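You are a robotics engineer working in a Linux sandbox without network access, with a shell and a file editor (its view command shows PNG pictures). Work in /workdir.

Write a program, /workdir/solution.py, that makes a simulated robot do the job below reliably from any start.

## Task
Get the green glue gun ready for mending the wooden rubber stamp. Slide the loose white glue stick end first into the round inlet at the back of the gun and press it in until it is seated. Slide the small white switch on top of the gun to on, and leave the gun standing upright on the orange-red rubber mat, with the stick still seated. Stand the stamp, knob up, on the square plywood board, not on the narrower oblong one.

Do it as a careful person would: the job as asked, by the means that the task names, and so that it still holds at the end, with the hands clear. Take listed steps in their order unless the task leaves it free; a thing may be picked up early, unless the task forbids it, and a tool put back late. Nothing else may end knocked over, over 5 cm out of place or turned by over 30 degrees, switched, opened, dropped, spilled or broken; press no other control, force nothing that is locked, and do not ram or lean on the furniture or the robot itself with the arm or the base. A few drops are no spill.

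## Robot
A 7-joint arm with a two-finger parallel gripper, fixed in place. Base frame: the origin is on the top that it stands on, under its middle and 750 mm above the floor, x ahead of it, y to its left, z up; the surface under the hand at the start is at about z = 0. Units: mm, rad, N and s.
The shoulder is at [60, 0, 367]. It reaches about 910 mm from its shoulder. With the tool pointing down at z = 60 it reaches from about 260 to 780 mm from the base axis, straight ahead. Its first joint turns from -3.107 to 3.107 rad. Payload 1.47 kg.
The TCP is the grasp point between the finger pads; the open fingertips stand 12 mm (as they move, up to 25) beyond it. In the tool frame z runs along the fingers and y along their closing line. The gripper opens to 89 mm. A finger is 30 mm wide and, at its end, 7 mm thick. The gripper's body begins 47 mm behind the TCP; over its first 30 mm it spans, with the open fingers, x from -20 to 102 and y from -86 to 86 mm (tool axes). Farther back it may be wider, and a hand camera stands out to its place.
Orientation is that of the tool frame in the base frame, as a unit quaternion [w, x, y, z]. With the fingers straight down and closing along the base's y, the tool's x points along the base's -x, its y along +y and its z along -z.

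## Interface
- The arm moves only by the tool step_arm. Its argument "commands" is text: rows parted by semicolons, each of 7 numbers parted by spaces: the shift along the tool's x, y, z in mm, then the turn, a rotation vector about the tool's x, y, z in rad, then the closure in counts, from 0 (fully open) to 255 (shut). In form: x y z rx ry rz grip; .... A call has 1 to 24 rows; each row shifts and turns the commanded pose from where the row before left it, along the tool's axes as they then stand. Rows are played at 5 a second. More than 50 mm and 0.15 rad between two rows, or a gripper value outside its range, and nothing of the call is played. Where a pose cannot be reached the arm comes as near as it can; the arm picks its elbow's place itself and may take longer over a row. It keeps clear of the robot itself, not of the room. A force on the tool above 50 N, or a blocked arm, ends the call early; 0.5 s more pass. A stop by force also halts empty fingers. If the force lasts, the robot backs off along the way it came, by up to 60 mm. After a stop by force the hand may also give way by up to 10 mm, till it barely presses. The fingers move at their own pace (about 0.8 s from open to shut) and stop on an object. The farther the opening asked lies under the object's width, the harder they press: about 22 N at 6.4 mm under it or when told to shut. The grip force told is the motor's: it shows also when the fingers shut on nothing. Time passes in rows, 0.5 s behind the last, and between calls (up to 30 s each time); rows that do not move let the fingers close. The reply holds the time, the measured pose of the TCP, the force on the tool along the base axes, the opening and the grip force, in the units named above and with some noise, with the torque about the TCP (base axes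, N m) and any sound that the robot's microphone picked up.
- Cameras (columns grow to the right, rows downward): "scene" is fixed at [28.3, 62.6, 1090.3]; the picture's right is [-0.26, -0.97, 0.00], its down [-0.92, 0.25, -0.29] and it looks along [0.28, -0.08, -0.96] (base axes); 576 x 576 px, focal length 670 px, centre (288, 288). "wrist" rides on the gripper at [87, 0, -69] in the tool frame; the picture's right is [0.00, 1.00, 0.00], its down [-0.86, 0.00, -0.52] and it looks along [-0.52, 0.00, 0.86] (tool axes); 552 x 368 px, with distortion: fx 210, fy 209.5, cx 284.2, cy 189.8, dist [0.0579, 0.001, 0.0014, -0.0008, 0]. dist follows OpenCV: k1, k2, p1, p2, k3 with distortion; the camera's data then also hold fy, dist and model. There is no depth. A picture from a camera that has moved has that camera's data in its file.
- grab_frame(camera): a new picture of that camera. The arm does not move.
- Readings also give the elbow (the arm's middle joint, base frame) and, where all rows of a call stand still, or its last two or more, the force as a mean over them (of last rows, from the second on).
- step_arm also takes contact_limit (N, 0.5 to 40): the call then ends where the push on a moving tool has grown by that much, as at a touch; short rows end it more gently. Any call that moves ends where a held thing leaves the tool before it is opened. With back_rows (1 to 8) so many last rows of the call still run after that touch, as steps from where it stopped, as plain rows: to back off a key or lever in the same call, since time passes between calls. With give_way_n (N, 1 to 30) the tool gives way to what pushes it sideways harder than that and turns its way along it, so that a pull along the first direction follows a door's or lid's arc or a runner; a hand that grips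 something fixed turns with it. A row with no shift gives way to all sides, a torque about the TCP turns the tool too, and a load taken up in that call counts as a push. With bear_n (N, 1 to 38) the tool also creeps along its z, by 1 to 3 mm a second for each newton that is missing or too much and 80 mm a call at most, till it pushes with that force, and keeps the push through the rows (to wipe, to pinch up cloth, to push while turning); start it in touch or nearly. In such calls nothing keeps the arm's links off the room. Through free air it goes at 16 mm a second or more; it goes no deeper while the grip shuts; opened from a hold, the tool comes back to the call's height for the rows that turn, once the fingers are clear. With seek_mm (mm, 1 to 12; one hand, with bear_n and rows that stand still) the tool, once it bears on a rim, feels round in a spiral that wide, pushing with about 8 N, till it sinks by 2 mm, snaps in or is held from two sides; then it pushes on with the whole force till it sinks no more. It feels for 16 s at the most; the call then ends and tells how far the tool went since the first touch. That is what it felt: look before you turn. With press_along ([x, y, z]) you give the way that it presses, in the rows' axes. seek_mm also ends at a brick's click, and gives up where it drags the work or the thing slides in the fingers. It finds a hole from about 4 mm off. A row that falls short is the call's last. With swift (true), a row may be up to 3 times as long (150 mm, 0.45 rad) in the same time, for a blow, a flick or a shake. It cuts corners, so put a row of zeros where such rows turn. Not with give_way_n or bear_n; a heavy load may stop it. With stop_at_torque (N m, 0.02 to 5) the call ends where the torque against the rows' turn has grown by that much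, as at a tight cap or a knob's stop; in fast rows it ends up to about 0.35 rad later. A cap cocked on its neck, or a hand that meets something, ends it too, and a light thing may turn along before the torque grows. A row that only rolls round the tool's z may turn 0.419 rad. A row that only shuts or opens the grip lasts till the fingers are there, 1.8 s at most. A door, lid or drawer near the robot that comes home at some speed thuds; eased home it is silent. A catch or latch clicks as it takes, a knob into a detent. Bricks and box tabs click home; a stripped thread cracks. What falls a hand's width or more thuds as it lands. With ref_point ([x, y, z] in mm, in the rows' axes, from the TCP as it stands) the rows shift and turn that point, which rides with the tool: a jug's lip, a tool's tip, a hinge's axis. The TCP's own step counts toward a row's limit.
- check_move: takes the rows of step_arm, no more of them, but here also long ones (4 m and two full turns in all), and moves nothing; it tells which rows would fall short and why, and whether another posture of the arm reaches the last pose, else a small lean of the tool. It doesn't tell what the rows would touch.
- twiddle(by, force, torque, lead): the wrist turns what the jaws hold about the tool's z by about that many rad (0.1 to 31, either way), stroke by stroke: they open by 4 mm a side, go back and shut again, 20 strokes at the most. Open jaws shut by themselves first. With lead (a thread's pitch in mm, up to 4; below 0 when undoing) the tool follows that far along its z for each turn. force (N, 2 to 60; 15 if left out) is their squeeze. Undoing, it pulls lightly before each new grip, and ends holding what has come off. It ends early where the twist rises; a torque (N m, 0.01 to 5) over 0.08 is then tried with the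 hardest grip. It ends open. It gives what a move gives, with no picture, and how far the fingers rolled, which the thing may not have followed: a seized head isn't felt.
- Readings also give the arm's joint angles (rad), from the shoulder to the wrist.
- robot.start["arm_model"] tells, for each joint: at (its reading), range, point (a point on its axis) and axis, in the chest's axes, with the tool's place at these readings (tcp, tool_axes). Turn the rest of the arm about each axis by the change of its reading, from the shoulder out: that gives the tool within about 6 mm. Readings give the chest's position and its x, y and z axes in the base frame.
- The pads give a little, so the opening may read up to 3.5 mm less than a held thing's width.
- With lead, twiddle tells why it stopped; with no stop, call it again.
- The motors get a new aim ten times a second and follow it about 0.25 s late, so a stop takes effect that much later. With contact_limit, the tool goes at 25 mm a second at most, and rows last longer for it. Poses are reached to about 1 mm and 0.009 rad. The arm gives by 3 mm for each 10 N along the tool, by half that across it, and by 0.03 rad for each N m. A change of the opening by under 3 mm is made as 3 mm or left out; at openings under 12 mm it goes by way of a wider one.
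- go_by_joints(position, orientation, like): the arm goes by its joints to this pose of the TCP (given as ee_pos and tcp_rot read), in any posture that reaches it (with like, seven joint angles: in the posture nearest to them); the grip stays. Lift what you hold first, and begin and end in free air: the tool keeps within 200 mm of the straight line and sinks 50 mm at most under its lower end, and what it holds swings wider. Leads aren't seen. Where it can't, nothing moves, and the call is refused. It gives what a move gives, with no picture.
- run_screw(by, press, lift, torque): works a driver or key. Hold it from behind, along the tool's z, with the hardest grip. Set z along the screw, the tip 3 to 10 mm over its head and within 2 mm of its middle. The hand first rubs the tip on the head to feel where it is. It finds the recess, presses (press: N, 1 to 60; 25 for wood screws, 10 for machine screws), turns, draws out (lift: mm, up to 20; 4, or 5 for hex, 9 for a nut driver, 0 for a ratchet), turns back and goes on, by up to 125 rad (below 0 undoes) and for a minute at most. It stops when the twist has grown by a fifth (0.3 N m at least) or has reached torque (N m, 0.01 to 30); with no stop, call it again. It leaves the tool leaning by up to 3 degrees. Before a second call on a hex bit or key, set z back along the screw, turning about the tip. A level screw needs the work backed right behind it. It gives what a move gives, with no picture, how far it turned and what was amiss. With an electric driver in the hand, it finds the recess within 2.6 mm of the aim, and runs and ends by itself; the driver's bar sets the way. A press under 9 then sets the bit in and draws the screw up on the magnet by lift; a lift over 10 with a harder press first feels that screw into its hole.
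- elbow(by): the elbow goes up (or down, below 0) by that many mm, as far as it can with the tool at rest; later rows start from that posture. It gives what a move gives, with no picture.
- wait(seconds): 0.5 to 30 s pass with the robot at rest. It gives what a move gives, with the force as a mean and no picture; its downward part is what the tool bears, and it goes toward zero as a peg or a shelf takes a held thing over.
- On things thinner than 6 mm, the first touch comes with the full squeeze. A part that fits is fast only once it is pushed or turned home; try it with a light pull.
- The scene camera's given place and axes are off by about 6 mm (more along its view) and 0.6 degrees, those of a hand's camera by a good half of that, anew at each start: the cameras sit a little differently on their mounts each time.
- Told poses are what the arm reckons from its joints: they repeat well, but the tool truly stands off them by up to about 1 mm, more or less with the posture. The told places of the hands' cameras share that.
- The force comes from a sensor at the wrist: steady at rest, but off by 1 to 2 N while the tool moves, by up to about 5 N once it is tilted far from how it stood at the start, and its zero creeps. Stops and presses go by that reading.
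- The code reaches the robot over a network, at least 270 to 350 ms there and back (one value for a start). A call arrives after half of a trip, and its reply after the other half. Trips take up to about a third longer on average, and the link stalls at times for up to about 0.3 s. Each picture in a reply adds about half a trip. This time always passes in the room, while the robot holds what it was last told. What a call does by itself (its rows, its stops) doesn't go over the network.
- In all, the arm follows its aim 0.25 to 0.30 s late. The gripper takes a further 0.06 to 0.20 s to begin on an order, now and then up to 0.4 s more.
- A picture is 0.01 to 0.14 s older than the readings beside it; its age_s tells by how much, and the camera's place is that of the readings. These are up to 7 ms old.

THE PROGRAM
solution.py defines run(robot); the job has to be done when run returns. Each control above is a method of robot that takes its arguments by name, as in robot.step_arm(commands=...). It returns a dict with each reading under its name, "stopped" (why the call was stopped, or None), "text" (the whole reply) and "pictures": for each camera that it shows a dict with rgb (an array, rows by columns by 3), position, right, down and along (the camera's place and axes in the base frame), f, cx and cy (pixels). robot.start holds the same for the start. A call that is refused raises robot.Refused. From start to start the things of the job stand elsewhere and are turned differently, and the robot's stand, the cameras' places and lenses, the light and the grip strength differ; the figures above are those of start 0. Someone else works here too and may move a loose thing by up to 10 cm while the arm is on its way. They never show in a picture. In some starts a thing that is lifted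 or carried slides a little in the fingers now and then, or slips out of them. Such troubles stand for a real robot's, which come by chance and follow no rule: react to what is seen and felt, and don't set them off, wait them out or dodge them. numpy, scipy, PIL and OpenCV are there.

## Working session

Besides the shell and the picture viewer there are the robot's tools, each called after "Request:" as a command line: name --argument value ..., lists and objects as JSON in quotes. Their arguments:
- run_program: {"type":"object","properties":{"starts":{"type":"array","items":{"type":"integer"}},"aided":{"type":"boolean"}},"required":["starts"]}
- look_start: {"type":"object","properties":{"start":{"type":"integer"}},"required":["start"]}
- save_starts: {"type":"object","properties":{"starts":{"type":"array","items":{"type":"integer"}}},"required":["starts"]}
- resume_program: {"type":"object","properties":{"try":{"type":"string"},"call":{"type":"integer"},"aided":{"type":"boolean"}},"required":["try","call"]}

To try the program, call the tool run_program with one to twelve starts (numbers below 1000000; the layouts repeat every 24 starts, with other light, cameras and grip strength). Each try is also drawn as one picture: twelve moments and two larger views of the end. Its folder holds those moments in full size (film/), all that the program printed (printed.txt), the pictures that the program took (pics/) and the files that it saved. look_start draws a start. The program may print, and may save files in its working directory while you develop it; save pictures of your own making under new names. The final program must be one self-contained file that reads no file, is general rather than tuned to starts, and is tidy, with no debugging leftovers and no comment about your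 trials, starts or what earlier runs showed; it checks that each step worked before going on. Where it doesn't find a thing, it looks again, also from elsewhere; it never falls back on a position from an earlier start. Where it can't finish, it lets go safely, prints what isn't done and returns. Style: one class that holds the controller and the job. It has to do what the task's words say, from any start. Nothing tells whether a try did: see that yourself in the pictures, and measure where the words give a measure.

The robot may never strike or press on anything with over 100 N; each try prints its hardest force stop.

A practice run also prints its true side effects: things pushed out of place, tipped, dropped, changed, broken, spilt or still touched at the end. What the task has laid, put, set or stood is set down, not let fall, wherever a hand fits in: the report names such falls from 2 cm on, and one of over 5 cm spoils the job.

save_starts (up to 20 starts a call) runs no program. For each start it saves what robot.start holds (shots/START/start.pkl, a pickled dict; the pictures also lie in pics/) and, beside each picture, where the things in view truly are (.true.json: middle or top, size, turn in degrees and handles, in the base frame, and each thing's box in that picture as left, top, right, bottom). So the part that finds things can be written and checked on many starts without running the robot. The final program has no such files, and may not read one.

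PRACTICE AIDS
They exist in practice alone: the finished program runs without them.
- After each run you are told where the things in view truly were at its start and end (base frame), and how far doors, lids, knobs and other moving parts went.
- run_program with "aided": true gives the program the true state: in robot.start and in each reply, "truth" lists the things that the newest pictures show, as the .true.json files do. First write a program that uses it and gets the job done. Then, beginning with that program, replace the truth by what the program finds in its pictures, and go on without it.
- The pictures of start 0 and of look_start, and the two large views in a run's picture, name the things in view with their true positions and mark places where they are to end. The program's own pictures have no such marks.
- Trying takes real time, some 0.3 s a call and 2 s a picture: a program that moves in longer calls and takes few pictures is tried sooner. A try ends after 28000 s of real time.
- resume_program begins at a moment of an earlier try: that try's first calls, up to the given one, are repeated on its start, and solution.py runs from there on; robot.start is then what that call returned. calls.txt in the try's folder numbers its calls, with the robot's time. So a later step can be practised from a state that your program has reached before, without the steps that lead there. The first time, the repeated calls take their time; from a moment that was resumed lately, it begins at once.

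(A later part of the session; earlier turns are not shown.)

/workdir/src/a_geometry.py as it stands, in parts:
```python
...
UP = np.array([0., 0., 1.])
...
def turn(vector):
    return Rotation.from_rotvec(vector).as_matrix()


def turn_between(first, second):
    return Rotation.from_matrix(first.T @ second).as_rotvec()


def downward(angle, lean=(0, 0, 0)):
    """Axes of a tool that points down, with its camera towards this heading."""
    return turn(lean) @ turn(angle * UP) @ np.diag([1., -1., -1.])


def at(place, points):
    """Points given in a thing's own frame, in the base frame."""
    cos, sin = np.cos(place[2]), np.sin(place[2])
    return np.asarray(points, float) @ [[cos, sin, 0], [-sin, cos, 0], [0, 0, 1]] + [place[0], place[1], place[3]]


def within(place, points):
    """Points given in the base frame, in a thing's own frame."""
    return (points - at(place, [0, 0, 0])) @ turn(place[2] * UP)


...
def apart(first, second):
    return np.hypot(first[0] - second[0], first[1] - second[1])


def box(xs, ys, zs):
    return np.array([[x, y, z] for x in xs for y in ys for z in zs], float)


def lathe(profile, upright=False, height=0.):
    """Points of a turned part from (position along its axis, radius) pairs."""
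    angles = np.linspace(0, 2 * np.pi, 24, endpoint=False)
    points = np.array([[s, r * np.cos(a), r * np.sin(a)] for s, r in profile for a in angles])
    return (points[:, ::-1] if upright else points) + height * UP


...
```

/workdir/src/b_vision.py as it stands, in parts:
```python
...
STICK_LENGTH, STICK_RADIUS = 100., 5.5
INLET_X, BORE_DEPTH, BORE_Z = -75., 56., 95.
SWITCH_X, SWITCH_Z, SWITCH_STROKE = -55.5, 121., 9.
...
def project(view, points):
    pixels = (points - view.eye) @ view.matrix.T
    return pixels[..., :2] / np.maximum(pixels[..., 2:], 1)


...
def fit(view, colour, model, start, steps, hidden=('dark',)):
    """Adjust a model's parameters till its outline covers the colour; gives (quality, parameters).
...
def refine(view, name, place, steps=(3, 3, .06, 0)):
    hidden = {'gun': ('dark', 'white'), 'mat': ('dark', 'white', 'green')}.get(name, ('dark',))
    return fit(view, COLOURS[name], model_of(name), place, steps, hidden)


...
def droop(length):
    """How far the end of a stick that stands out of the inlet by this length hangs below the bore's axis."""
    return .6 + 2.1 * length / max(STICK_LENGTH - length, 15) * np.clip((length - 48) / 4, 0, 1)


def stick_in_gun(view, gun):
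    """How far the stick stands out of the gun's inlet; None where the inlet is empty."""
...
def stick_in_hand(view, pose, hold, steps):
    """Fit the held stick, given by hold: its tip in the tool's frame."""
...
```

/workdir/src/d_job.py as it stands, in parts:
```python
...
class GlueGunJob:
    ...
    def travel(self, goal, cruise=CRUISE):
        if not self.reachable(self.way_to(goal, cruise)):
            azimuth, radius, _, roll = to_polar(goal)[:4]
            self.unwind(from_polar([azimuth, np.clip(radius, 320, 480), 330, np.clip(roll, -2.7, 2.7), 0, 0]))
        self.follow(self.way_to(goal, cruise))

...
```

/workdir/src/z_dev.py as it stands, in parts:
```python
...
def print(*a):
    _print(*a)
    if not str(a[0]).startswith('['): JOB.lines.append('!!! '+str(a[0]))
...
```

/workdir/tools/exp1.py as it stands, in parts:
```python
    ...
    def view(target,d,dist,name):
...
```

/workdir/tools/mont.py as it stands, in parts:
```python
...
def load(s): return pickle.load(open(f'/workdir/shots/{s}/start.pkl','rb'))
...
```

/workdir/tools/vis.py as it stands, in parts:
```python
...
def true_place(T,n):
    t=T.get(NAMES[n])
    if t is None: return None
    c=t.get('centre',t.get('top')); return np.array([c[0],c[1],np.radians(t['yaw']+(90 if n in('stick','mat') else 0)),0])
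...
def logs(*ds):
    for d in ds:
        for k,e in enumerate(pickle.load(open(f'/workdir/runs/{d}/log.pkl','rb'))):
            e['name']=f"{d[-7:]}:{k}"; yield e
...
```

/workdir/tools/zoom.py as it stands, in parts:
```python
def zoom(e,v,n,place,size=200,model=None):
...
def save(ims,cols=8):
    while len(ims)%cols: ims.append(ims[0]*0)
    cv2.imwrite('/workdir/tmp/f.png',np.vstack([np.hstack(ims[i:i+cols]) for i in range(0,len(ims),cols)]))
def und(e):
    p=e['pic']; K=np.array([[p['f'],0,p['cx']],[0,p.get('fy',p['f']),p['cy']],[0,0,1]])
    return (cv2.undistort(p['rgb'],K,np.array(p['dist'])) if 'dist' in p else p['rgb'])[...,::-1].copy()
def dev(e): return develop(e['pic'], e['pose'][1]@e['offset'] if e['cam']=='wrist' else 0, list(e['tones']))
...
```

View /workdir/tmp/f.png

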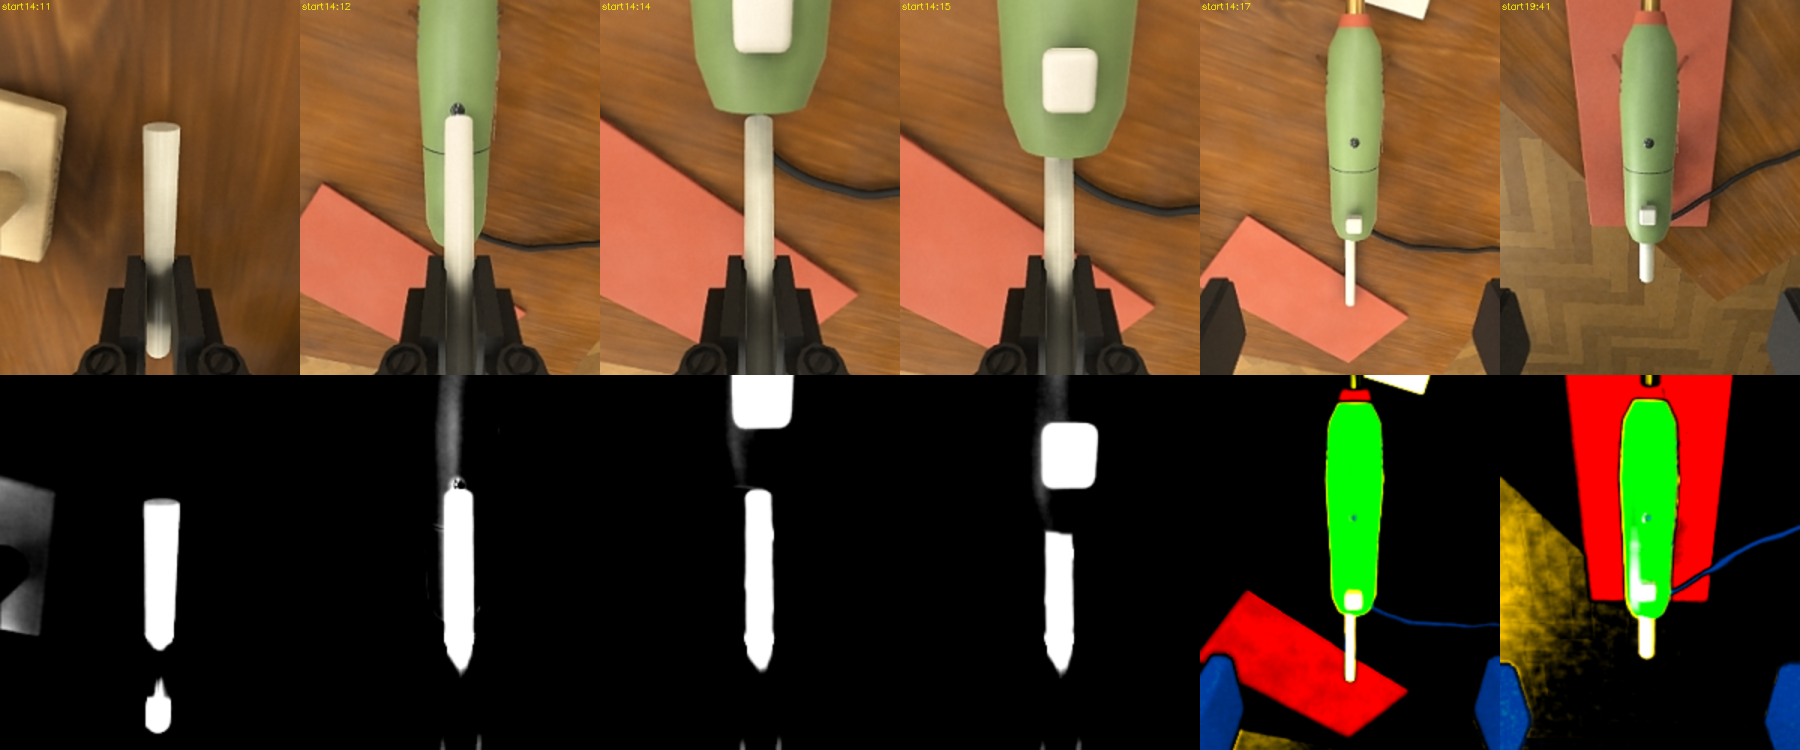

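```bash
cd /workdir && cat > tmp/a.py <<'E'
exec(open('tools/vis.py').read()); exec(open('tools/zoom.py').read())
def held(view,pose,hold,steps):
    def stick(h):
        pts=lathe([(-50,STICK_RADIUS),(50,STICK_RADIUS)])@turn([0,-h[3],0]).T
        return [pose[0]+(pts+h[:3]-[50,0,0])@pose[1].T]
    front = SimpleNamespace(**vars(view)); front.inside = view.inside.copy()
    front.inside[int(project(view, pose[0] + pose[1] @ [24, 0, 21])[1]):] = False
    return fit(front,'plain',stick,hold,steps,hidden=())
def width(view,pose):
    a,b=project(view,pose[0]+np.array([[50,0,21],[28,0,21]])@pose[1].T).astype(int)
    rows=view.colour['plain'][a[1]:b[1],a[0]-18:a[0]+19].sum(axis=1)
    return np.median(rows)
for d in sorted(glob.glob('runs/02[1246]_*')):
    L=pickle.load(open(d+'/log.pkl','rb')); out=[]
    for k,e in enumerate(L):
        if e.get('held',None)=='stick' or ('held' not in e and e['name']=='insert_stick' and e['opening']<13):
            v=dev(e); t=e['truth']['hot melt stick']; c=(np.array(t['centre'])-e['pose'][0])@e['pose'][1]
            q,h=held(v,e['pose'],[c[0]+50,0,20.8,0],(2,1,0,.05))
            out.append(f"{k}:z{e['pose'][0][2]:.0f} q{q:.2f} p{np.degrees(h[3]):.1f} w{width(v,e['pose']):.1f}")
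    print(d[5:],' | '.join(out[:7]))
E
python tmp/a.py
```

```text
021_start0 11:z51 q0.51 p2.1 w23.5 | 12:z180 q0.52 p-2.3 w24.3 | 13:z116 q0.52 p1.8 w24.0 | 14:z116 q0.50 p2.3 w23.5 | 15:z116 q0.47 p5.0 w23.5 | 16:z118 q0.51 p1.9 w24.0 | 17:z118 q0.49 p4.0 w23.5
021_start1 11:z50 q0.45 p2.8 w21.0 | 12:z180 q0.47 p-3.7 w22.5 | 13:z116 q0.47 p1.7 w21.2 | 14:z116 q0.45 p3.5 w21.3 | 15:z116 q0.33 p-1.4 w21.4
021_start2 14:z51 q0.49 p3.4 w22.7 | 15:z180 q0.48 p-0.5 w24.1 | 16:z116 q0.48 p4.2 w22.7 | 17:z116 q0.46 p6.2 w22.5 | 18:z116 q0.36 p-15.2 w22.1
021_start3 11:z51 q0.49 p1.9 w22.6 | 12:z181 q0.47 p-0.6 w23.5 | 13:z117 q0.44 p4.3 w22.0 | 14:z116 q0.45 p3.0 w21.8 | 15:z116 q0.35 p-17.5 w21.6
022_start0 11:z51 q0.48 p1.7 w23.2 | 12:z180 q0.50 p-3.6 w24.4 | 13:z116 q0.50 p2.5 w24.0 | 14:z117 q0.48 p1.3 w23.6 | 15:z116 q0.46 p2.3 w23.7 | 16:z117 q0.50 p2.6 w24.0 | 17:z117 q0.48 p1.7 w23.7
022_start3 11:z51 q0.49 p2.0 w22.7 | 12:z181 q0.48 p-1.5 w23.7 | 13:z116 q0.45 p4.4 w22.1 | 14:z116 q0.44 p4.3 w21.8 | 15:z116 q0.34 p-9.9 w21.3
022_start4 11:z52 q0.49 p2.5 w22.5 | 12:z180 q0.45 p0.2 w23.2 | 13:z116 q0.44 p3.6 w21.8 | 14:z117 q0.45 p6.1 w21.5 | 15:z117 q0.26 p2.3 w21.1
022_start5 11:z52 q0.46 p2.1 w21.5 | 12:z180 q0.44 p-5.1 w23.3 | 13:z116 q0.47 p1.5 w21.9 | 14:z117 q0.46 p2.2 w21.5 | 15:z117 q0.35 p-9.7 w21.4
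022_start6 14:z51 q0.50 p2.1 w21.4 | 15:z180 q0.46 p-2.9 w22.6 | 16:z116 q0.46 p2.8 w21.3 | 17:z116 q0.44 p4.5 w21.1 | 18:z116 q0.25 p-7.0 w20.4
022_start7 14:z51 q0.52 p0.0 w23.4 | 15:z180 q0.39 p-9.1 w25.7 | 16:z115 q0.51 p-0.1 w23.1 | 17:z117 q0.47 p0.9 w23.1 | 18:z116 q0.19 p-11.3 w23.0
024_start11 11:z52 q0.50 p0.7 w24.4 | 12:z180 q0.49 p-6.0 w26.0 | 13:z116 q0.52 p-1.0 w24.7 | 14:z115 q0.49 p1.1 w24.7 | 15:z115 q0.29 p-6.5 w25.2
024_start12 11:z51 q0.50 p-1.3 w22.1 | 12:z180 q0.50 p-6.9 w23.5 | 13:z116 q0.50 p0.4 w21.5 | 14:z117 q0.46 p3.3 w21.6 | 15:z116 q0.32 p-7.2 w21.9
024_start13 14:z52 q0.48 p3.8 w22.9 | 15:z180 q0.50 p-0.4 w23.6 | 16:z116 q0.48 p5.4 w22.8 | 17:z116 q0.47 p5.0 w22.9 | 18:z116 q0.27 p-2.8 w22.7
024_start14 12:z52 q0.50 p6.2 w21.4 | 13:z179 q0.51 p-2.2 w23.7 | 14:z116 q0.51 p4.8 w21.5 | 15:z116 q0.51 p6.0 w21.6 | 16:z117 q0.51 p5.1 w21.4 | 17:z117 q0.51 p5.3 w21.6 | 18:z117 q0.52 p6.3 w21.3
024_start15 11:z51 q0.57 p0.2 w23.5 | 12:z180 q0.51 p-7.2 w25.4 | 13:z116 q0.56 p2.1 w23.4 | 14:z116 q0.56 p2.6 w23.2 | 15:z116 q0.46 p1.0 w23.2
024_start18 11:z51 q0.47 p5.3 w22.8 | 12:z179 q0.46 p-2.6 w24.7 | 13:z117 q0.46 p4.9 w23.0 | 14:z116 q0.47 p5.0 w22.9 | 15:z117 q0.27 p4.4 w22.7
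024_start8 11:z52 q0.48 p5.2 w22.8 | 12:z180 q0.37 p-7.1 w24.9 | 13:z117 q0.52 p0.4 w23.7 | 14:z117 q0.50 p2.2 w23.5 | 15:z116 q0.40 p-1.5 w23.4
024_start9 11:z51 q0.50 p1.7 w21.9 | 12:z180 q0.30 p-10.1 w25.6 | 13:z116 q0.50 p1.0 w22.4 | 14:z116 q0.47 p3.3 w22.6 | 15:z117 q0.30 p-6.2 w22.6
026_start10 14:z51 q0.49 p3.6 w22.6 | 15:z179 q0.29 p-12.1 w27.1 | 16:z115 q0.50 p-0.7 w23.2 | 17:z116 q0.48 p1.4 w23.1 | 18:z116 q0.27 p-0.2 w23.3
026_start12 11:z51 q0.50 p-0.6 w22.1 | 12:z179 q0.50 p-6.6 w23.4 | 13:z116 q0.48 p0.4 w21.5 | 14:z116 q0.46 p2.5 w22.0 | 15:z117 q0.33 p-4.1 w21.7
026_start14 11:z52 q0.44 p6.1 w21.2 | 12:z180 q0.38 p17.8 w21.0 | 13:z116 q0.11 p10.2 w18.4 | 14:z116 q0.26 p22.6 w18.3 | 15:z116 q0.10 p-3.1 w18.6 | 39:z50 q0.50 p-0.5 w22.6 | 40:z179 q0.40 p-10.6 w26.0
026_start16 11:z52 q0.50 p1.5 w23.7 | 12:z180 q0.34 p-6.4 w27.5 | 13:z117 q0.45 p3.6 w22.7 | 14:z117 q0.47 p3.8 w22.8 | 15:z117 q0.28 p1.3 w22.7
026_start17 11:z51 q0.50 p2.1 w22.1 | 12:z180 q0.42 p-5.9 w24.2 | 13:z116 q0.49 p4.5 w21.8 | 14:z117 q0.47 p2.8 w22.0 | 15:z116 q0.29 p-8.3 w22.1
026_start19 11:z51 q0.50 p3.9 w23.3 | 12:z180 q0.43 p-4.7 w24.9 | 13:z117 q0.50 p2.9 w23.1 | 14:z116 q0.46 p1.2 w23.1 | 15:z116 q0.30 p-2.8 w23.4
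```

```bash
cd /workdir && cat > tmp/b.py <<'E'
exec(open('tools/vis.py').read()); exec(open('tools/zoom.py').read())
import os
if not os.path.exists('tmp/insp.pkl'):
    I=[]
    for d in sorted(glob.glob('runs/02[1246]_*')):
        L=pickle.load(open(d+'/log.pkl','rb')); n=0; last=None
        for k,e in enumerate(L):
            T=e['truth']
            if e['name']=='inspect' and e['cam']=='wrist' and 'glue gun' in T and T['glue gun'].get('tilt',0)<5 and 'gun' in e['places'] and apart(at(e['places']['gun'],[-30,0,0]),e['pose'][0])<3:
                key=(tuple(T['glue gun']['centre']),tuple(T['hot melt stick']['centre']),T['glue gun switch'].get('now'))
                n=n+1 if key==last else 0; last=key
                if n>1: continue
                e['name']=d[5:8]+d[14:]+f':{k}'; v=dev(e); g=e['places']['gun'].copy(); g[3]=6*(T['glue gun']['centre'][2]>59)
                q,g=refine(v,'gun',g)
                if q>.6: e['gun']=g; I.append(e)
    pickle.dump(I,open('tmp/insp.pkl','wb'))
I=pickle.load(open('tmp/insp.pkl','rb')); print(len(I))
R=[]
for e in I:
    v=dev(e); g=e['gun']; T=e['truth']
    def switch(travel): return [at(g, box(SWITCH_X + travel[0] + np.array([-6, 6]), travel[1] + np.array([-5, 5]), (113, 120.5)))]
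    q0,t0=fit(v,'white',switch,[4.5,0],[3,1])
    v.colour['w2']=v.colour['white']*(1-v.colour['green'])
    q1,t1=fit(v,'w2',switch,[4.5,0],[3,1])
    v.colour['w3']=1-v.colour['green']
    q2,t2=fit(v,'w3',switch,[4.5,0],[3,1],())
    tr=T['glue gun switch']['now']; R.append([tr,q0,t0[0]-tr,q1,t1[0]-tr,q2,t2[0]-tr])
    if q0<.45 or q1<.45 or abs(t1[0]-tr)>1.5: print(e['name'],np.round(R[-1],2))
R=np.array(R)
for m in (R[:,0]<1,R[:,0]>8): print(m.sum(),'mean',R[m].mean(0).round(2),'\nsd',R[m].std(0).round(2),'\nmin',R[m].min(0).round(2),'\nmax',R[m].max(0).round(2))
E
python tmp/b.py
```

```text
166
0210:8 [ 0.    0.53 -0.23  0.19 -0.06  0.49  0.47]
0210:19 [ 0.    0.5  -0.5   0.15 -0.16  0.46  0.2 ]
0210:20 [ 0.    0.57 -0.2   0.22 -0.02  0.49  0.27]
0210:21 [ 8.3   0.55 -0.39  0.2  -0.04  0.47  0.11]
0210:27 [8.3  0.65 0.34 0.27 0.67 0.48 0.87]
0210:32 [8.3  0.63 0.39 0.27 0.56 0.5  0.71]
0210:33 [8.3  0.6  0.28 0.21 0.1  0.44 0.89]
0210:38 [8.3  0.64 0.97 0.29 1.18 0.49 1.33]
0210:39 [8.3  0.66 0.48 0.25 0.47 0.46 0.66]
0210:40 [8.3  0.75 1.3  0.36 1.32 0.51 1.49]
0210:41 [8.3  0.67 0.72 0.28 0.63 0.46 1.1 ]
0210:42 [8.3  0.73 0.97 0.36 0.97 0.48 1.15]
0210:43 [8.3  0.64 0.47 0.24 0.47 0.45 0.98]
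0210:44 [8.3  0.65 0.3  0.24 0.47 0.45 0.64]
0210:50 [8.3  0.67 0.34 0.28 0.85 0.47 1.03]
0210:71 [8.3  0.61 0.31 0.21 0.32 0.45 0.61]
0211:8 [0.   0.64 0.59 0.17 1.19 0.33 1.72]
0211:16 [0.   0.63 0.98 0.16 0.97 0.36 1.51]
0211:17 [0.   0.65 1.37 0.15 1.75 0.31 1.74]
0211:18 [9.   0.63 0.89 0.16 1.05 0.35 1.57]
0211:24 [9.   0.51 0.76 0.04 0.64 0.33 1.48]
0211:31 [9.   0.53 0.5  0.07 0.71 0.34 1.22]
0212:8 [0.   0.74 0.58 0.33 0.94 0.5  1.49]
0212:11 [0.   0.77 0.66 0.32 1.13 0.48 1.81]
0212:19 [0.   0.69 0.67 0.27 0.85 0.47 1.63]
0212:20 [0.   0.6  0.68 0.19 1.06 0.44 1.7 ]
0212:21 [9.   0.7  0.85 0.31 1.04 0.51 1.39]
0212:27 [9.   0.79 0.63 0.31 0.99 0.45 1.39]
0212:35 [9.   0.81 0.8  0.33 1.5  0.48 1.5 ]
0213:8 [ 0.    0.51 -0.65  0.06 -0.3   0.41  0.98]
0213:16 [0.   0.47 0.09 0.03 0.28 0.33 0.98]
0213:17 [ 0.    0.41 -0.43 -0.06 -0.05  0.27  0.83]
0213:18 [ 8.9   0.54 -0.08  0.09 -0.08  0.39  0.95]
0220:8 [ 0.    0.56 -0.77  0.21 -0.59  0.49 -0.23]
0220:19 [ 0.    0.45 -0.15  0.12  0.39  0.46  0.39]
0220:20 [ 0.    0.53 -0.56  0.19 -0.2   0.49  0.14]
0220:21 [ 8.3   0.58 -0.59  0.22 -0.24  0.48 -0.22]
0220:39 [8.3  0.6  0.37 0.21 0.36 0.44 0.52]
0220:46 [8.3  0.59 0.3  0.18 0.46 0.42 0.81]
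0223:8 [ 0.    0.54 -0.68  0.08 -0.45  0.42  0.97]
0223:16 [ 0.    0.56 -0.1   0.11  0.27  0.38  1.  ]
0223:17 [ 0.    0.54 -0.09  0.07  0.11  0.38  1.02]
0223:18 [9.   0.55 0.34 0.1  0.34 0.41 1.03]
0223:37 [9.   0.47 0.18 0.02 0.21 0.32 1.18]
0223:44 [ 9.    0.44 -0.01  0.02  0.52  0.32  1.22]
0224:8 [ 0.    0.47 -1.   -0.05 -0.63  0.33  1.54]
0224:16 [ 0.    0.47 -2.31 -0.01 -0.02  0.38  1.39]
0224:17 [ 0.    0.47 -1.24 -0.03 -0.17  0.37  1.52]
0224:18 [ 9.    0.32 -0.41 -0.06 -1.11  0.36  1.1 ]
0224:46 [9.   0.82 0.82 0.35 0.91 0.4  1.19]
0224:47 [9.   0.77 1.63 0.39 1.81 0.43 1.93]
0225:8 [ 0.    0.64 -1.47  0.13 -0.91  0.39  1.19]
0225:16 [ 0.    0.46 -3.19  0.01 -1.66  0.34  1.52]
0225:17 [ 0.    0.48 -2.9   0.   -0.62  0.38  1.19]
0225:18 [ 9.    0.44 -0.8  -0.03 -0.54  0.37  0.82]
0225:35 [ 9.    0.49 -0.55 -0.   -0.02  0.36  1.13]
0225:42 [ 9.    0.47 -0.8  -0.01 -0.64  0.37  1.38]
0226:8 [ 0.    0.58 -2.38  0.1  -2.21  0.44  1.01]
0226:11 [ 0.    0.6  -2.19  0.08 -1.47  0.45  1.17]
0226:19 [ 0.    0.46 -4.12  0.06 -1.64  0.45  0.81]
0226:20 [ 0.    0.49 -3.31  0.05 -0.61  0.48  1.2 ]
0226:21 [ 9.    0.45 -0.39  0.04 -0.05  0.46  1.19]
0226:42 [9.   0.56 0.43 0.16 0.9  0.45 1.37]
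0226:49 [9.   0.58 0.79 0.13 1.34 0.37 1.33]
0227:8 [ 0.    0.51 -0.3   0.05 -0.26  0.41  1.34]
0227:11 [ 0.    0.48 -0.62  0.04 -0.09  0.42  1.43]
0227:19 [ 0.    0.21 -3.98  0.04  0.98  0.37  1.38]
0227:20 [0.   0.51 0.11 0.11 0.83 0.45 1.64]
0227:21 [ 9.    0.52 -0.72  0.08 -0.02  0.49  1.15]
0227:46 [ 9.    0.47 -0.07  0.09  0.27  0.46  1.16]
0227:53 [9.   0.47 0.35 0.06 0.18 0.43 1.63]
02411:8 [0.   0.4  0.21 0.02 0.61 0.34 1.49]
02411:16 [0.   0.48 0.41 0.05 0.58 0.36 1.12]
02411:17 [0.   0.51 0.56 0.06 0.6  0.32 1.32]
02411:18 [8.8  0.58 0.52 0.1  0.73 0.32 1.08]
02411:36 [ 8.8   0.44  0.76 -0.    1.28  0.31  1.45]
02411:43 [8.8  0.51 0.91 0.04 1.08 0.32 1.44]
02412:8 [0.   0.78 1.53 0.41 1.72 0.54 1.9 ]
02412:16 [0.   0.74 1.54 0.37 1.36 0.52 1.89]
02412:17 [0.   0.77 1.02 0.42 1.21 0.53 1.56]
02412:18 [9.   0.75 1.2  0.4  1.21 0.52 1.55]
02412:35 [9.   0.68 1.24 0.24 1.43 0.45 1.92]
02412:54 [9.   0.72 1.74 0.31 1.92 0.51 2.26]
02413:8 [0.   0.63 0.45 0.22 0.64 0.43 1.19]
02413:11 [0.   0.54 0.67 0.16 0.84 0.41 1.21]
02413:19 [0.   0.51 0.95 0.14 1.28 0.43 1.51]
02413:20 [0.   0.48 0.41 0.13 0.75 0.43 1.15]
02413:21 [9.   0.61 0.58 0.23 0.73 0.45 0.89]
02413:40 [9.   0.5  0.89 0.13 1.06 0.39 1.27]
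02413:47 [9.   0.51 0.79 0.13 1.11 0.39 1.22]
02414:8 [ 0.    0.17 -0.78 -0.19 -0.6   0.39  1.19]
02414:9 [0.   0.57 0.3  0.11 0.65 0.35 1.57]
02414:29 [ 0.    0.45  0.3  -0.03  0.28  0.3   1.52]
02414:38 [0.   0.53 0.65 0.04 1.19 0.31 1.72]
02414:39 [0.   0.46 1.04 0.05 1.21 0.34 1.84]
02414:40 [3.4  0.53 0.91 0.03 1.12 0.3  1.48]
02414:41 [ 3.5   0.49  0.29 -0.02  0.46  0.27  1.36]
02414:42 [6.4  0.58 0.81 0.16 0.95 0.42 1.38]
02414:49 [6.4  0.57 0.72 0.15 1.04 0.42 1.32]
02414:69 [6.4  0.52 1.33 0.01 1.15 0.26 1.66]
02414:76 [6.4  0.53 1.18 0.13 1.32 0.39 1.84]
02415:8 [0.   0.61 0.11 0.18 0.28 0.4  0.94]
02415:16 [0.   0.68 0.71 0.26 1.12 0.46 1.22]
02415:17 [0.   0.69 0.66 0.3  0.93 0.49 1.26]
02415:18 [9.   0.63 0.5  0.24 0.69 0.46 1.12]
02415:35 [9.   0.69 1.14 0.28 1.26 0.44 1.44]
02415:42 [9.   0.73 1.18 0.3  1.02 0.46 1.19]
02418:8 [ 0.    0.38 -1.33 -0.03 -1.68  0.33  1.12]
02418:16 [ 0.    0.44 -0.26  0.07  0.97  0.46  1.5 ]
02418:17 [0.   0.44 0.03 0.06 0.6  0.4  1.19]
02418:18 [ 9.    0.44 -0.93  0.09 -1.64  0.37  0.86]
02418:43 [9.   0.46 1.07 0.09 1.19 0.32 1.38]
02418:50 [9.   0.52 0.73 0.11 0.9  0.33 1.23]
0248:8 [0.   0.63 0.18 0.21 0.36 0.47 1.01]
0248:16 [0.   0.57 0.66 0.16 0.85 0.42 1.05]
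0248:17 [0.   0.6  1.02 0.17 1.13 0.39 1.55]
0248:18 [9.   0.61 0.77 0.19 0.77 0.45 0.97]
0248:37 [9.   0.53 0.36 0.13 0.5  0.45 1.19]
0248:44 [9.   0.53 0.61 0.2  0.78 0.47 1.34]
0249:8 [0.   0.54 0.08 0.16 0.63 0.39 1.37]
0249:16 [0.   0.63 0.78 0.26 1.17 0.47 1.35]
0249:17 [0.   0.69 0.45 0.3  0.64 0.5  1.19]
0249:18 [9.   0.66 0.7  0.27 0.88 0.47 1.05]
0249:35 [9.   0.63 1.07 0.22 1.3  0.41 1.49]
0249:42 [9.   0.6  0.87 0.17 1.28 0.37 0.86]
02610:8 [0.   0.68 0.81 0.21 0.99 0.38 1.34]
02610:11 [0.   0.67 0.85 0.21 1.23 0.41 1.52]
02610:19 [0.   0.72 1.03 0.27 1.31 0.42 1.32]
02610:20 [0.   0.72 0.86 0.25 1.12 0.39 1.16]
02610:21 [9.   0.75 0.7  0.33 0.63 0.45 1.1 ]
02610:31 [9.   0.66 0.83 0.24 1.09 0.47 1.34]
02610:32 [9.   0.54 0.93 0.18 1.29 0.44 1.48]
02610:47 [9.   0.78 1.22 0.32 1.15 0.45 1.34]
02610:54 [9.   0.82 1.79 0.37 1.94 0.42 2.07]
02612:8 [0.   0.74 1.03 0.36 1.2  0.51 1.74]
02612:16 [0.   0.77 1.35 0.44 1.35 0.54 1.7 ]
02612:17 [0.   0.79 1.38 0.39 1.71 0.53 1.89]
02612:18 [9.   0.72 0.87 0.31 1.24 0.48 1.41]
02612:35 [9.   0.69 1.59 0.28 1.4  0.48 1.75]
02612:42 [9.   0.67 1.54 0.28 1.71 0.49 1.71]
02614:8 [0.   0.45 0.11 0.   0.48 0.39 1.38]
02614:16 [0.   0.62 0.12 0.13 0.34 0.36 0.83]
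02614:17 [ 0.    0.49  0.67 -0.02  0.84  0.27  1.79]
02614:56 [0.   0.54 1.03 0.12 1.25 0.39 1.78]
02614:57 [0.   0.55 0.34 0.01 0.88 0.25 1.22]
02614:58 [9.   0.62 0.27 0.08 0.3  0.32 0.95]
02614:79 [9.   0.59 1.47 0.18 1.34 0.4  1.71]
02614:86 [9.   0.54 1.16 0.05 1.16 0.3  1.67]
02616:8 [ 0.    0.63 -0.43  0.1  -0.44  0.34  0.95]
02616:16 [ 0.    0.63 -0.08  0.14  0.54  0.38  1.12]
02616:17 [0.   0.65 0.22 0.07 0.6  0.28 1.33]
02616:18 [ 9.    0.66 -0.21  0.17  0.14  0.39  0.82]
02616:41 [9.   0.54 0.69 0.09 0.93 0.33 1.06]
02616:48 [9.   0.59 0.67 0.14 0.88 0.38 1.13]
02617:8 [ 0.    0.64 -0.09  0.25  0.49  0.46  0.66]
02617:16 [0.   0.72 0.64 0.28 0.64 0.44 1.29]
02617:17 [0.   0.66 0.46 0.2  0.83 0.37 1.39]
02617:18 [9.   0.61 0.19 0.21 0.18 0.45 0.88]
02617:33 [9.   0.77 0.54 0.31 0.71 0.44 0.89]
02617:40 [9.   0.71 0.54 0.29 0.91 0.46 1.23]
02619:8 [ 0.    0.73 -0.24  0.24  0.11  0.43  0.85]
02619:16 [ 0.    0.73 -0.07  0.27  0.49  0.47  0.94]
02619:17 [0.   0.63 0.45 0.13 0.76 0.35 1.32]
02619:18 [9.   0.75 0.16 0.21 0.19 0.41 0.53]
02619:41 [9.   0.02 0.79 0.16 0.7  0.37 1.01]
02619:42 [9.   0.02 0.66 0.16 0.33 0.41 1.31]
81 mean [ 0.    0.57 -0.06  0.14  0.43  0.41  1.25] 
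sd [0.   0.12 1.2  0.12 0.82 0.07 0.42] 
min [ 0.    0.17 -4.12 -0.19 -2.21  0.25 -0.23] 
max [0.   0.79 1.54 0.44 1.75 0.54 1.9 ]
79 mean [8.85 0.59 0.57 0.19 0.71 0.42 1.18] 
sd [0.28 0.14 0.59 0.11 0.63 0.06 0.39] 
min [ 8.3   0.02 -0.93 -0.06 -1.64  0.3  -0.22] 
max [9.   0.82 1.79 0.4  1.94 0.52 2.26]
```

```bash
cd /workdir && cat > tmp/a.py <<'E'
exec(open('tools/vis.py').read()); exec(open('tools/zoom.py').read())
import os
if not os.path.exists('tmp/held.pkl'):
    H=[]
    for d in sorted(glob.glob('runs/02[246]_*')):
        L=pickle.load(open(d+'/log.pkl','rb')); G=[]
        for k,e in enumerate(L):
            if e.get('held',None)=='stick':
                e['name']=d[6:8]+'.'+d[14:]+f':{k}'
                if e['pose'][0][2]<60: G=[]; H.append(G)
                G.append(e)
    pickle.dump(H,open('tmp/held.pkl','wb'))
H=pickle.load(open('tmp/held.pkl','rb')); print(len(H))
ims=[]
for j in (0,2):
  for G in H:
    e=G[j]; im=und(e)[105:320,254:314]; im=cv2.resize(im,None,fx=1.3,fy=2); cv2.putText(im,e['name'],(2,12),0,.4,(0,255,255),1); ims.append(im)
save(ims,len(H))
E
python tmp/a.py
```

```text
22
```

View /workdir/tmp/f.png

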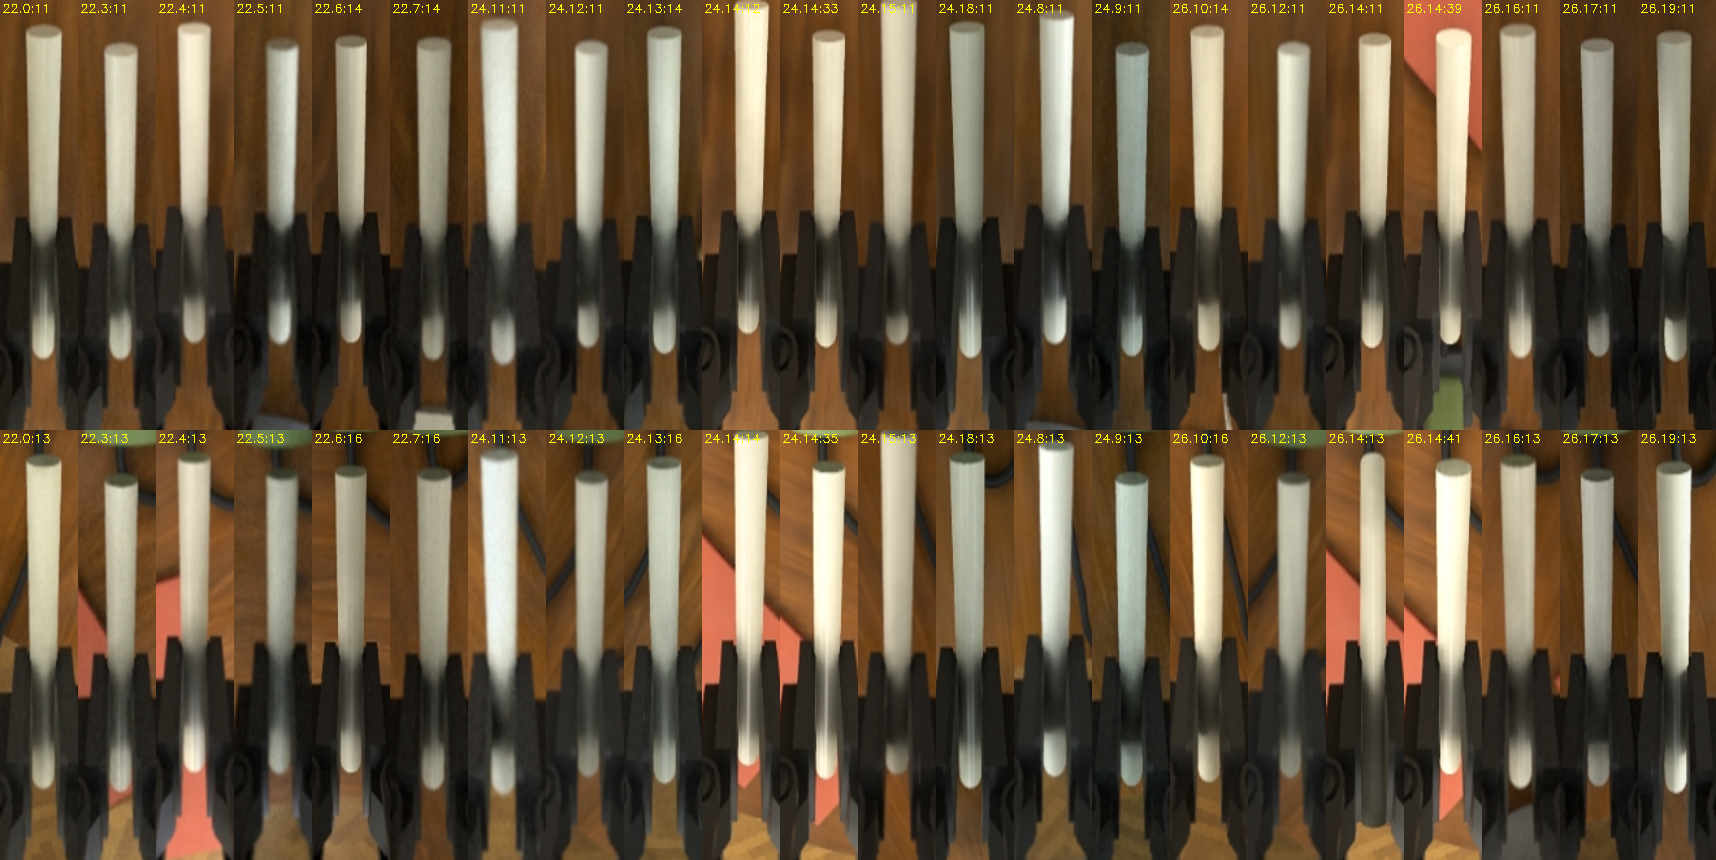

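```bash
cd /workdir && cat > tmp/a.py <<'E'
exec(open('tools/vis.py').read()); exec(open('tools/zoom.py').read())
H=pickle.load(open('tmp/held.pkl','rb'))
def girth(view, pose, hold):
    (column, top), (_, bottom) = project(view, pose[0] + (hold - [[7, 0, 0], [20, 0, 0]]) @ pose[1].T).astype(int)
    return np.median(view.colour['plain'][top:bottom, column - 17:column + 18].sum(axis=1))
out=[]
for G in H:
    ws=[]
    hold=np.array([65,0,20.8])
    for j,e in enumerate(G[:4]):
        if j==1: continue
        v=dev(e)
        hold=max([stick_in_hand(v,e['pose'],hold+[s,0,0],(3,1,0)) for s in ((0,-12,12) if j==0 else (0,))],key=lambda x:x[0])[1]
        ws.append(girth(v,e['pose'],hold))
    out.append(f"{G[0]['name']} {ws[0]:.1f} {ws[1]/ws[0]:.2f} {ws[2]/ws[0]:.2f}")
print(' | '.join(out))
I=pickle.load(open('tmp/insp.pkl','rb')); R=[]
for e in I:
    v=dev(e); g=e['gun']; T=e['truth']; L=stick_in_gun(v,g)
    if L is None: continue
    def tail(p):
        points = lathe([(INLET_X - p[0], p[1]), (INLET_X, p[1])], height=BORE_Z)
        points[:len(points) // 2, 2] -= droop(p[0])
        return [at(g, points)]
    q,p=fit(v,'white',tail,[L,5.5],[2,.5],('dark','green'))
    R.append([T['hot melt stick']['centre'][2]>80,q,p[1],p[0]-(INLET_X+50-within(true_place(T,'gun'),np.array(T['hot melt stick']['centre']))[0])])
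R=np.array(R,float)
for m in (R[:,0]==1,R[:,0]==0): print(m.sum(),'mean',R[m].mean(0).round(2),'sd',R[m].std(0).round(2),'min',R[m].min(0).round(2),'max',R[m].max(0).round(2))
E
python tmp/a.py; grep -h -B1 'enter (' runs/026*/dev.txt | grep -o 'line_up #[0-9]* [-0-9.]*' | cut -d' ' -f3 | tr '\n' ' '
```

```text
22.0:11 25.1 0.99 0.98 | 22.3:11 24.0 0.97 0.95 | 22.4:11 23.7 0.96 0.96 | 22.5:11 22.6 0.99 0.99 | 22.6:14 22.6 0.98 0.98 | 22.7:14 24.8 1.00 0.99 | 24.11:11 26.3 1.05 1.03 | 24.12:11 23.8 0.98 0.97 | 24.13:14 24.4 0.99 0.98 | 24.14:12 23.5 1.04 1.02 | 24.14:33 21.7 1.06 1.06 | 24.15:11 25.8 1.01 0.99 | 24.18:11 24.5 1.00 1.00 | 24.8:11 24.0 1.04 1.04 | 24.9:11 23.6 1.02 1.02 | 26.10:14 24.0 1.03 1.01 | 26.12:11 23.4 0.99 0.97 | 26.14:11 22.5 0.80 0.80 | 26.14:39 24.4 1.05 1.02 | 26.16:11 25.4 0.97 0.97 | 26.17:11 23.8 1.00 1.00 | 26.19:11 24.9 1.02 1.02
133 mean [ 1.    0.42  5.67 -1.66] sd [0.   0.22 0.56 1.23] min [ 1.   -0.01  4.74 -8.  ] max [1.   0.72 7.28 0.86]
2 mean [ 0.000e+00  1.000e-02  5.710e+00 -6.945e+01] sd [0.   0.08 0.33 5.31] min [ 0.000e+00 -7.000e-02  5.380e+00 -7.476e+01] max [  0.     0.09   6.04 -64.15]
0.0 0.3 0.3 7.8 7.5 8.8 9.4 0.0 -0.4 0.3 -0.4 
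```

```bash
cd /workdir && cat > tmp/a.py <<'E'
exec(open('tools/vis.py').read())
L=list(logs('026_start14'))
for k in range(39,56):
    e=L[k]; T=e['truth']; g=true_place(T,'gun'); s=np.array(T['hot melt stick']['centre'])
    print(k,'stick',np.round(within(g,s),1),T['hot melt stick'].get('tilt'),'tcp',np.round(within(g,e['pose'][0]),1), 'axes',np.round(np.degrees(turn_between(turn(g[2]*UP)@downward(0),e['pose'][1])),2)[:2])
E
python tmp/a.py; grep -E 'picked stick|line_up' runs/026_start14/dev.txt | tail -16 | cut -c1-120 | awk 'NR%3!=2'
```

```text
39 stick [-186.3    2.7   34. ] 95 tcp [-168.7    3.1   50.3] axes [-0.5  -0.08]
40 stick [-44.2  -3.5 163. ] 95 tcp [-61.2  -3.2 179.4] axes [-0.16 -0.03]
41 stick [-133.8   -0.7  100. ] 95 tcp [-150.7   -1.   116.5] axes [-0.19  0.13]
42 stick [-127.4   -0.7   99. ] 94 tcp [-144.1   -0.4  115.6] axes [0.16 0.03]
43 stick [-124.9    0.6   99. ] 94 tcp [-141.7    0.8  115.6] axes [ 0.19 -0.13]
44 stick [-135.4    0.9  101. ] 95 tcp [-152.4    0.8  117.7] axes [-0.14  0.39]
45 stick [-127.4   -0.7  101. ] 94 tcp [-144.    -0.3  117.5] axes [ 0.19 -0.13]
46 stick [-124.9    2.8  101. ] 95 tcp [-141.3    3.   117. ] axes [-0.51  0.08]
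47 stick [-135.    1.   99.] 94 tcp [-151.7    1.6  115.6] axes [ 0.03 -0.16]
48 stick [-126.5    1.2   98. ] 94 tcp [-143.2    1.9  114.5] axes [ 0.03 -0.16]
49 stick [-125.2    1.9   98. ] 94 tcp [-141.9    2.   114.8] axes [ 0.03 -0.16]
50 stick [-135.    1.  102.] 95 tcp [-151.4    1.6  118.6] axes [-0.21  0.29]
51 stick [-127.8    0.6  102. ] 94 tcp [-144.3    1.5  118.6] axes [ 0.12 -0.23]
52 stick [-125.8    5.3  102. ] 95 tcp [-142.4    5.5  118.4] axes [-0.19  0.13]
53 stick [-135.9    3.7   98. ] 94 tcp [-152.3    3.7  114.6] axes [ 0.12 -0.23]
54 stick [-126.8    2.5   95. ] 92 tcp [-144.2    2.9  113.7] axes [-0.06  0.32]
55 stick [-116.4    1.9   95. ] 92 tcp [-133.3    2.7  113.2] axes [ 0.19 -0.13]
[380]   picked stick 10.3 [405.4  88.1  26.4] polar [-1.5 -0.   0. ] j [ 0.4  0.5 -0.1  2.6  0.4  0.1  1.2]
[396]   line_up #42 -0.7 hold [65.4  0.8 20.9] err [-0.7 -0.8  0.1]
[404]   line_up #43 7.8 hold [65.4  0.8 20.9] err [ 0.1 -0.6  0.1]
[407]   line_up #45 -0.0 hold [65.6  0.8 20.9] err [ 0.2 -0.5  0.1]
[417]   line_up #46 7.5 hold [65.6  0.8 20.9] err [ 0.4 -1.2 -0.9]
[421]   line_up #48 -0.1 hold [65.   0.7 20.9] err [ 0.4 -1.5 -0.9]
[431]   line_up #49 8.8 hold [65.   0.7 20.9] err [ 0.1 -1.6 -0.9]
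[435]   line_up #51 0.5 hold [64.8  1.1 20.9] err [ 0.2 -1.8 -0.9]
[439]   line_up #52 9.4 hold [64.8  1.1 20.9] err [-0.3 -2.4 -1.9]
[443]   line_up #54 0.3 hold [65.   0.6 20.9] err [-0.1 -2.4 -1.9]
[453]   line_up #55 0.0 hold [65.   0.6 20.9] err [-0.1 -1.9 -1.9]
```

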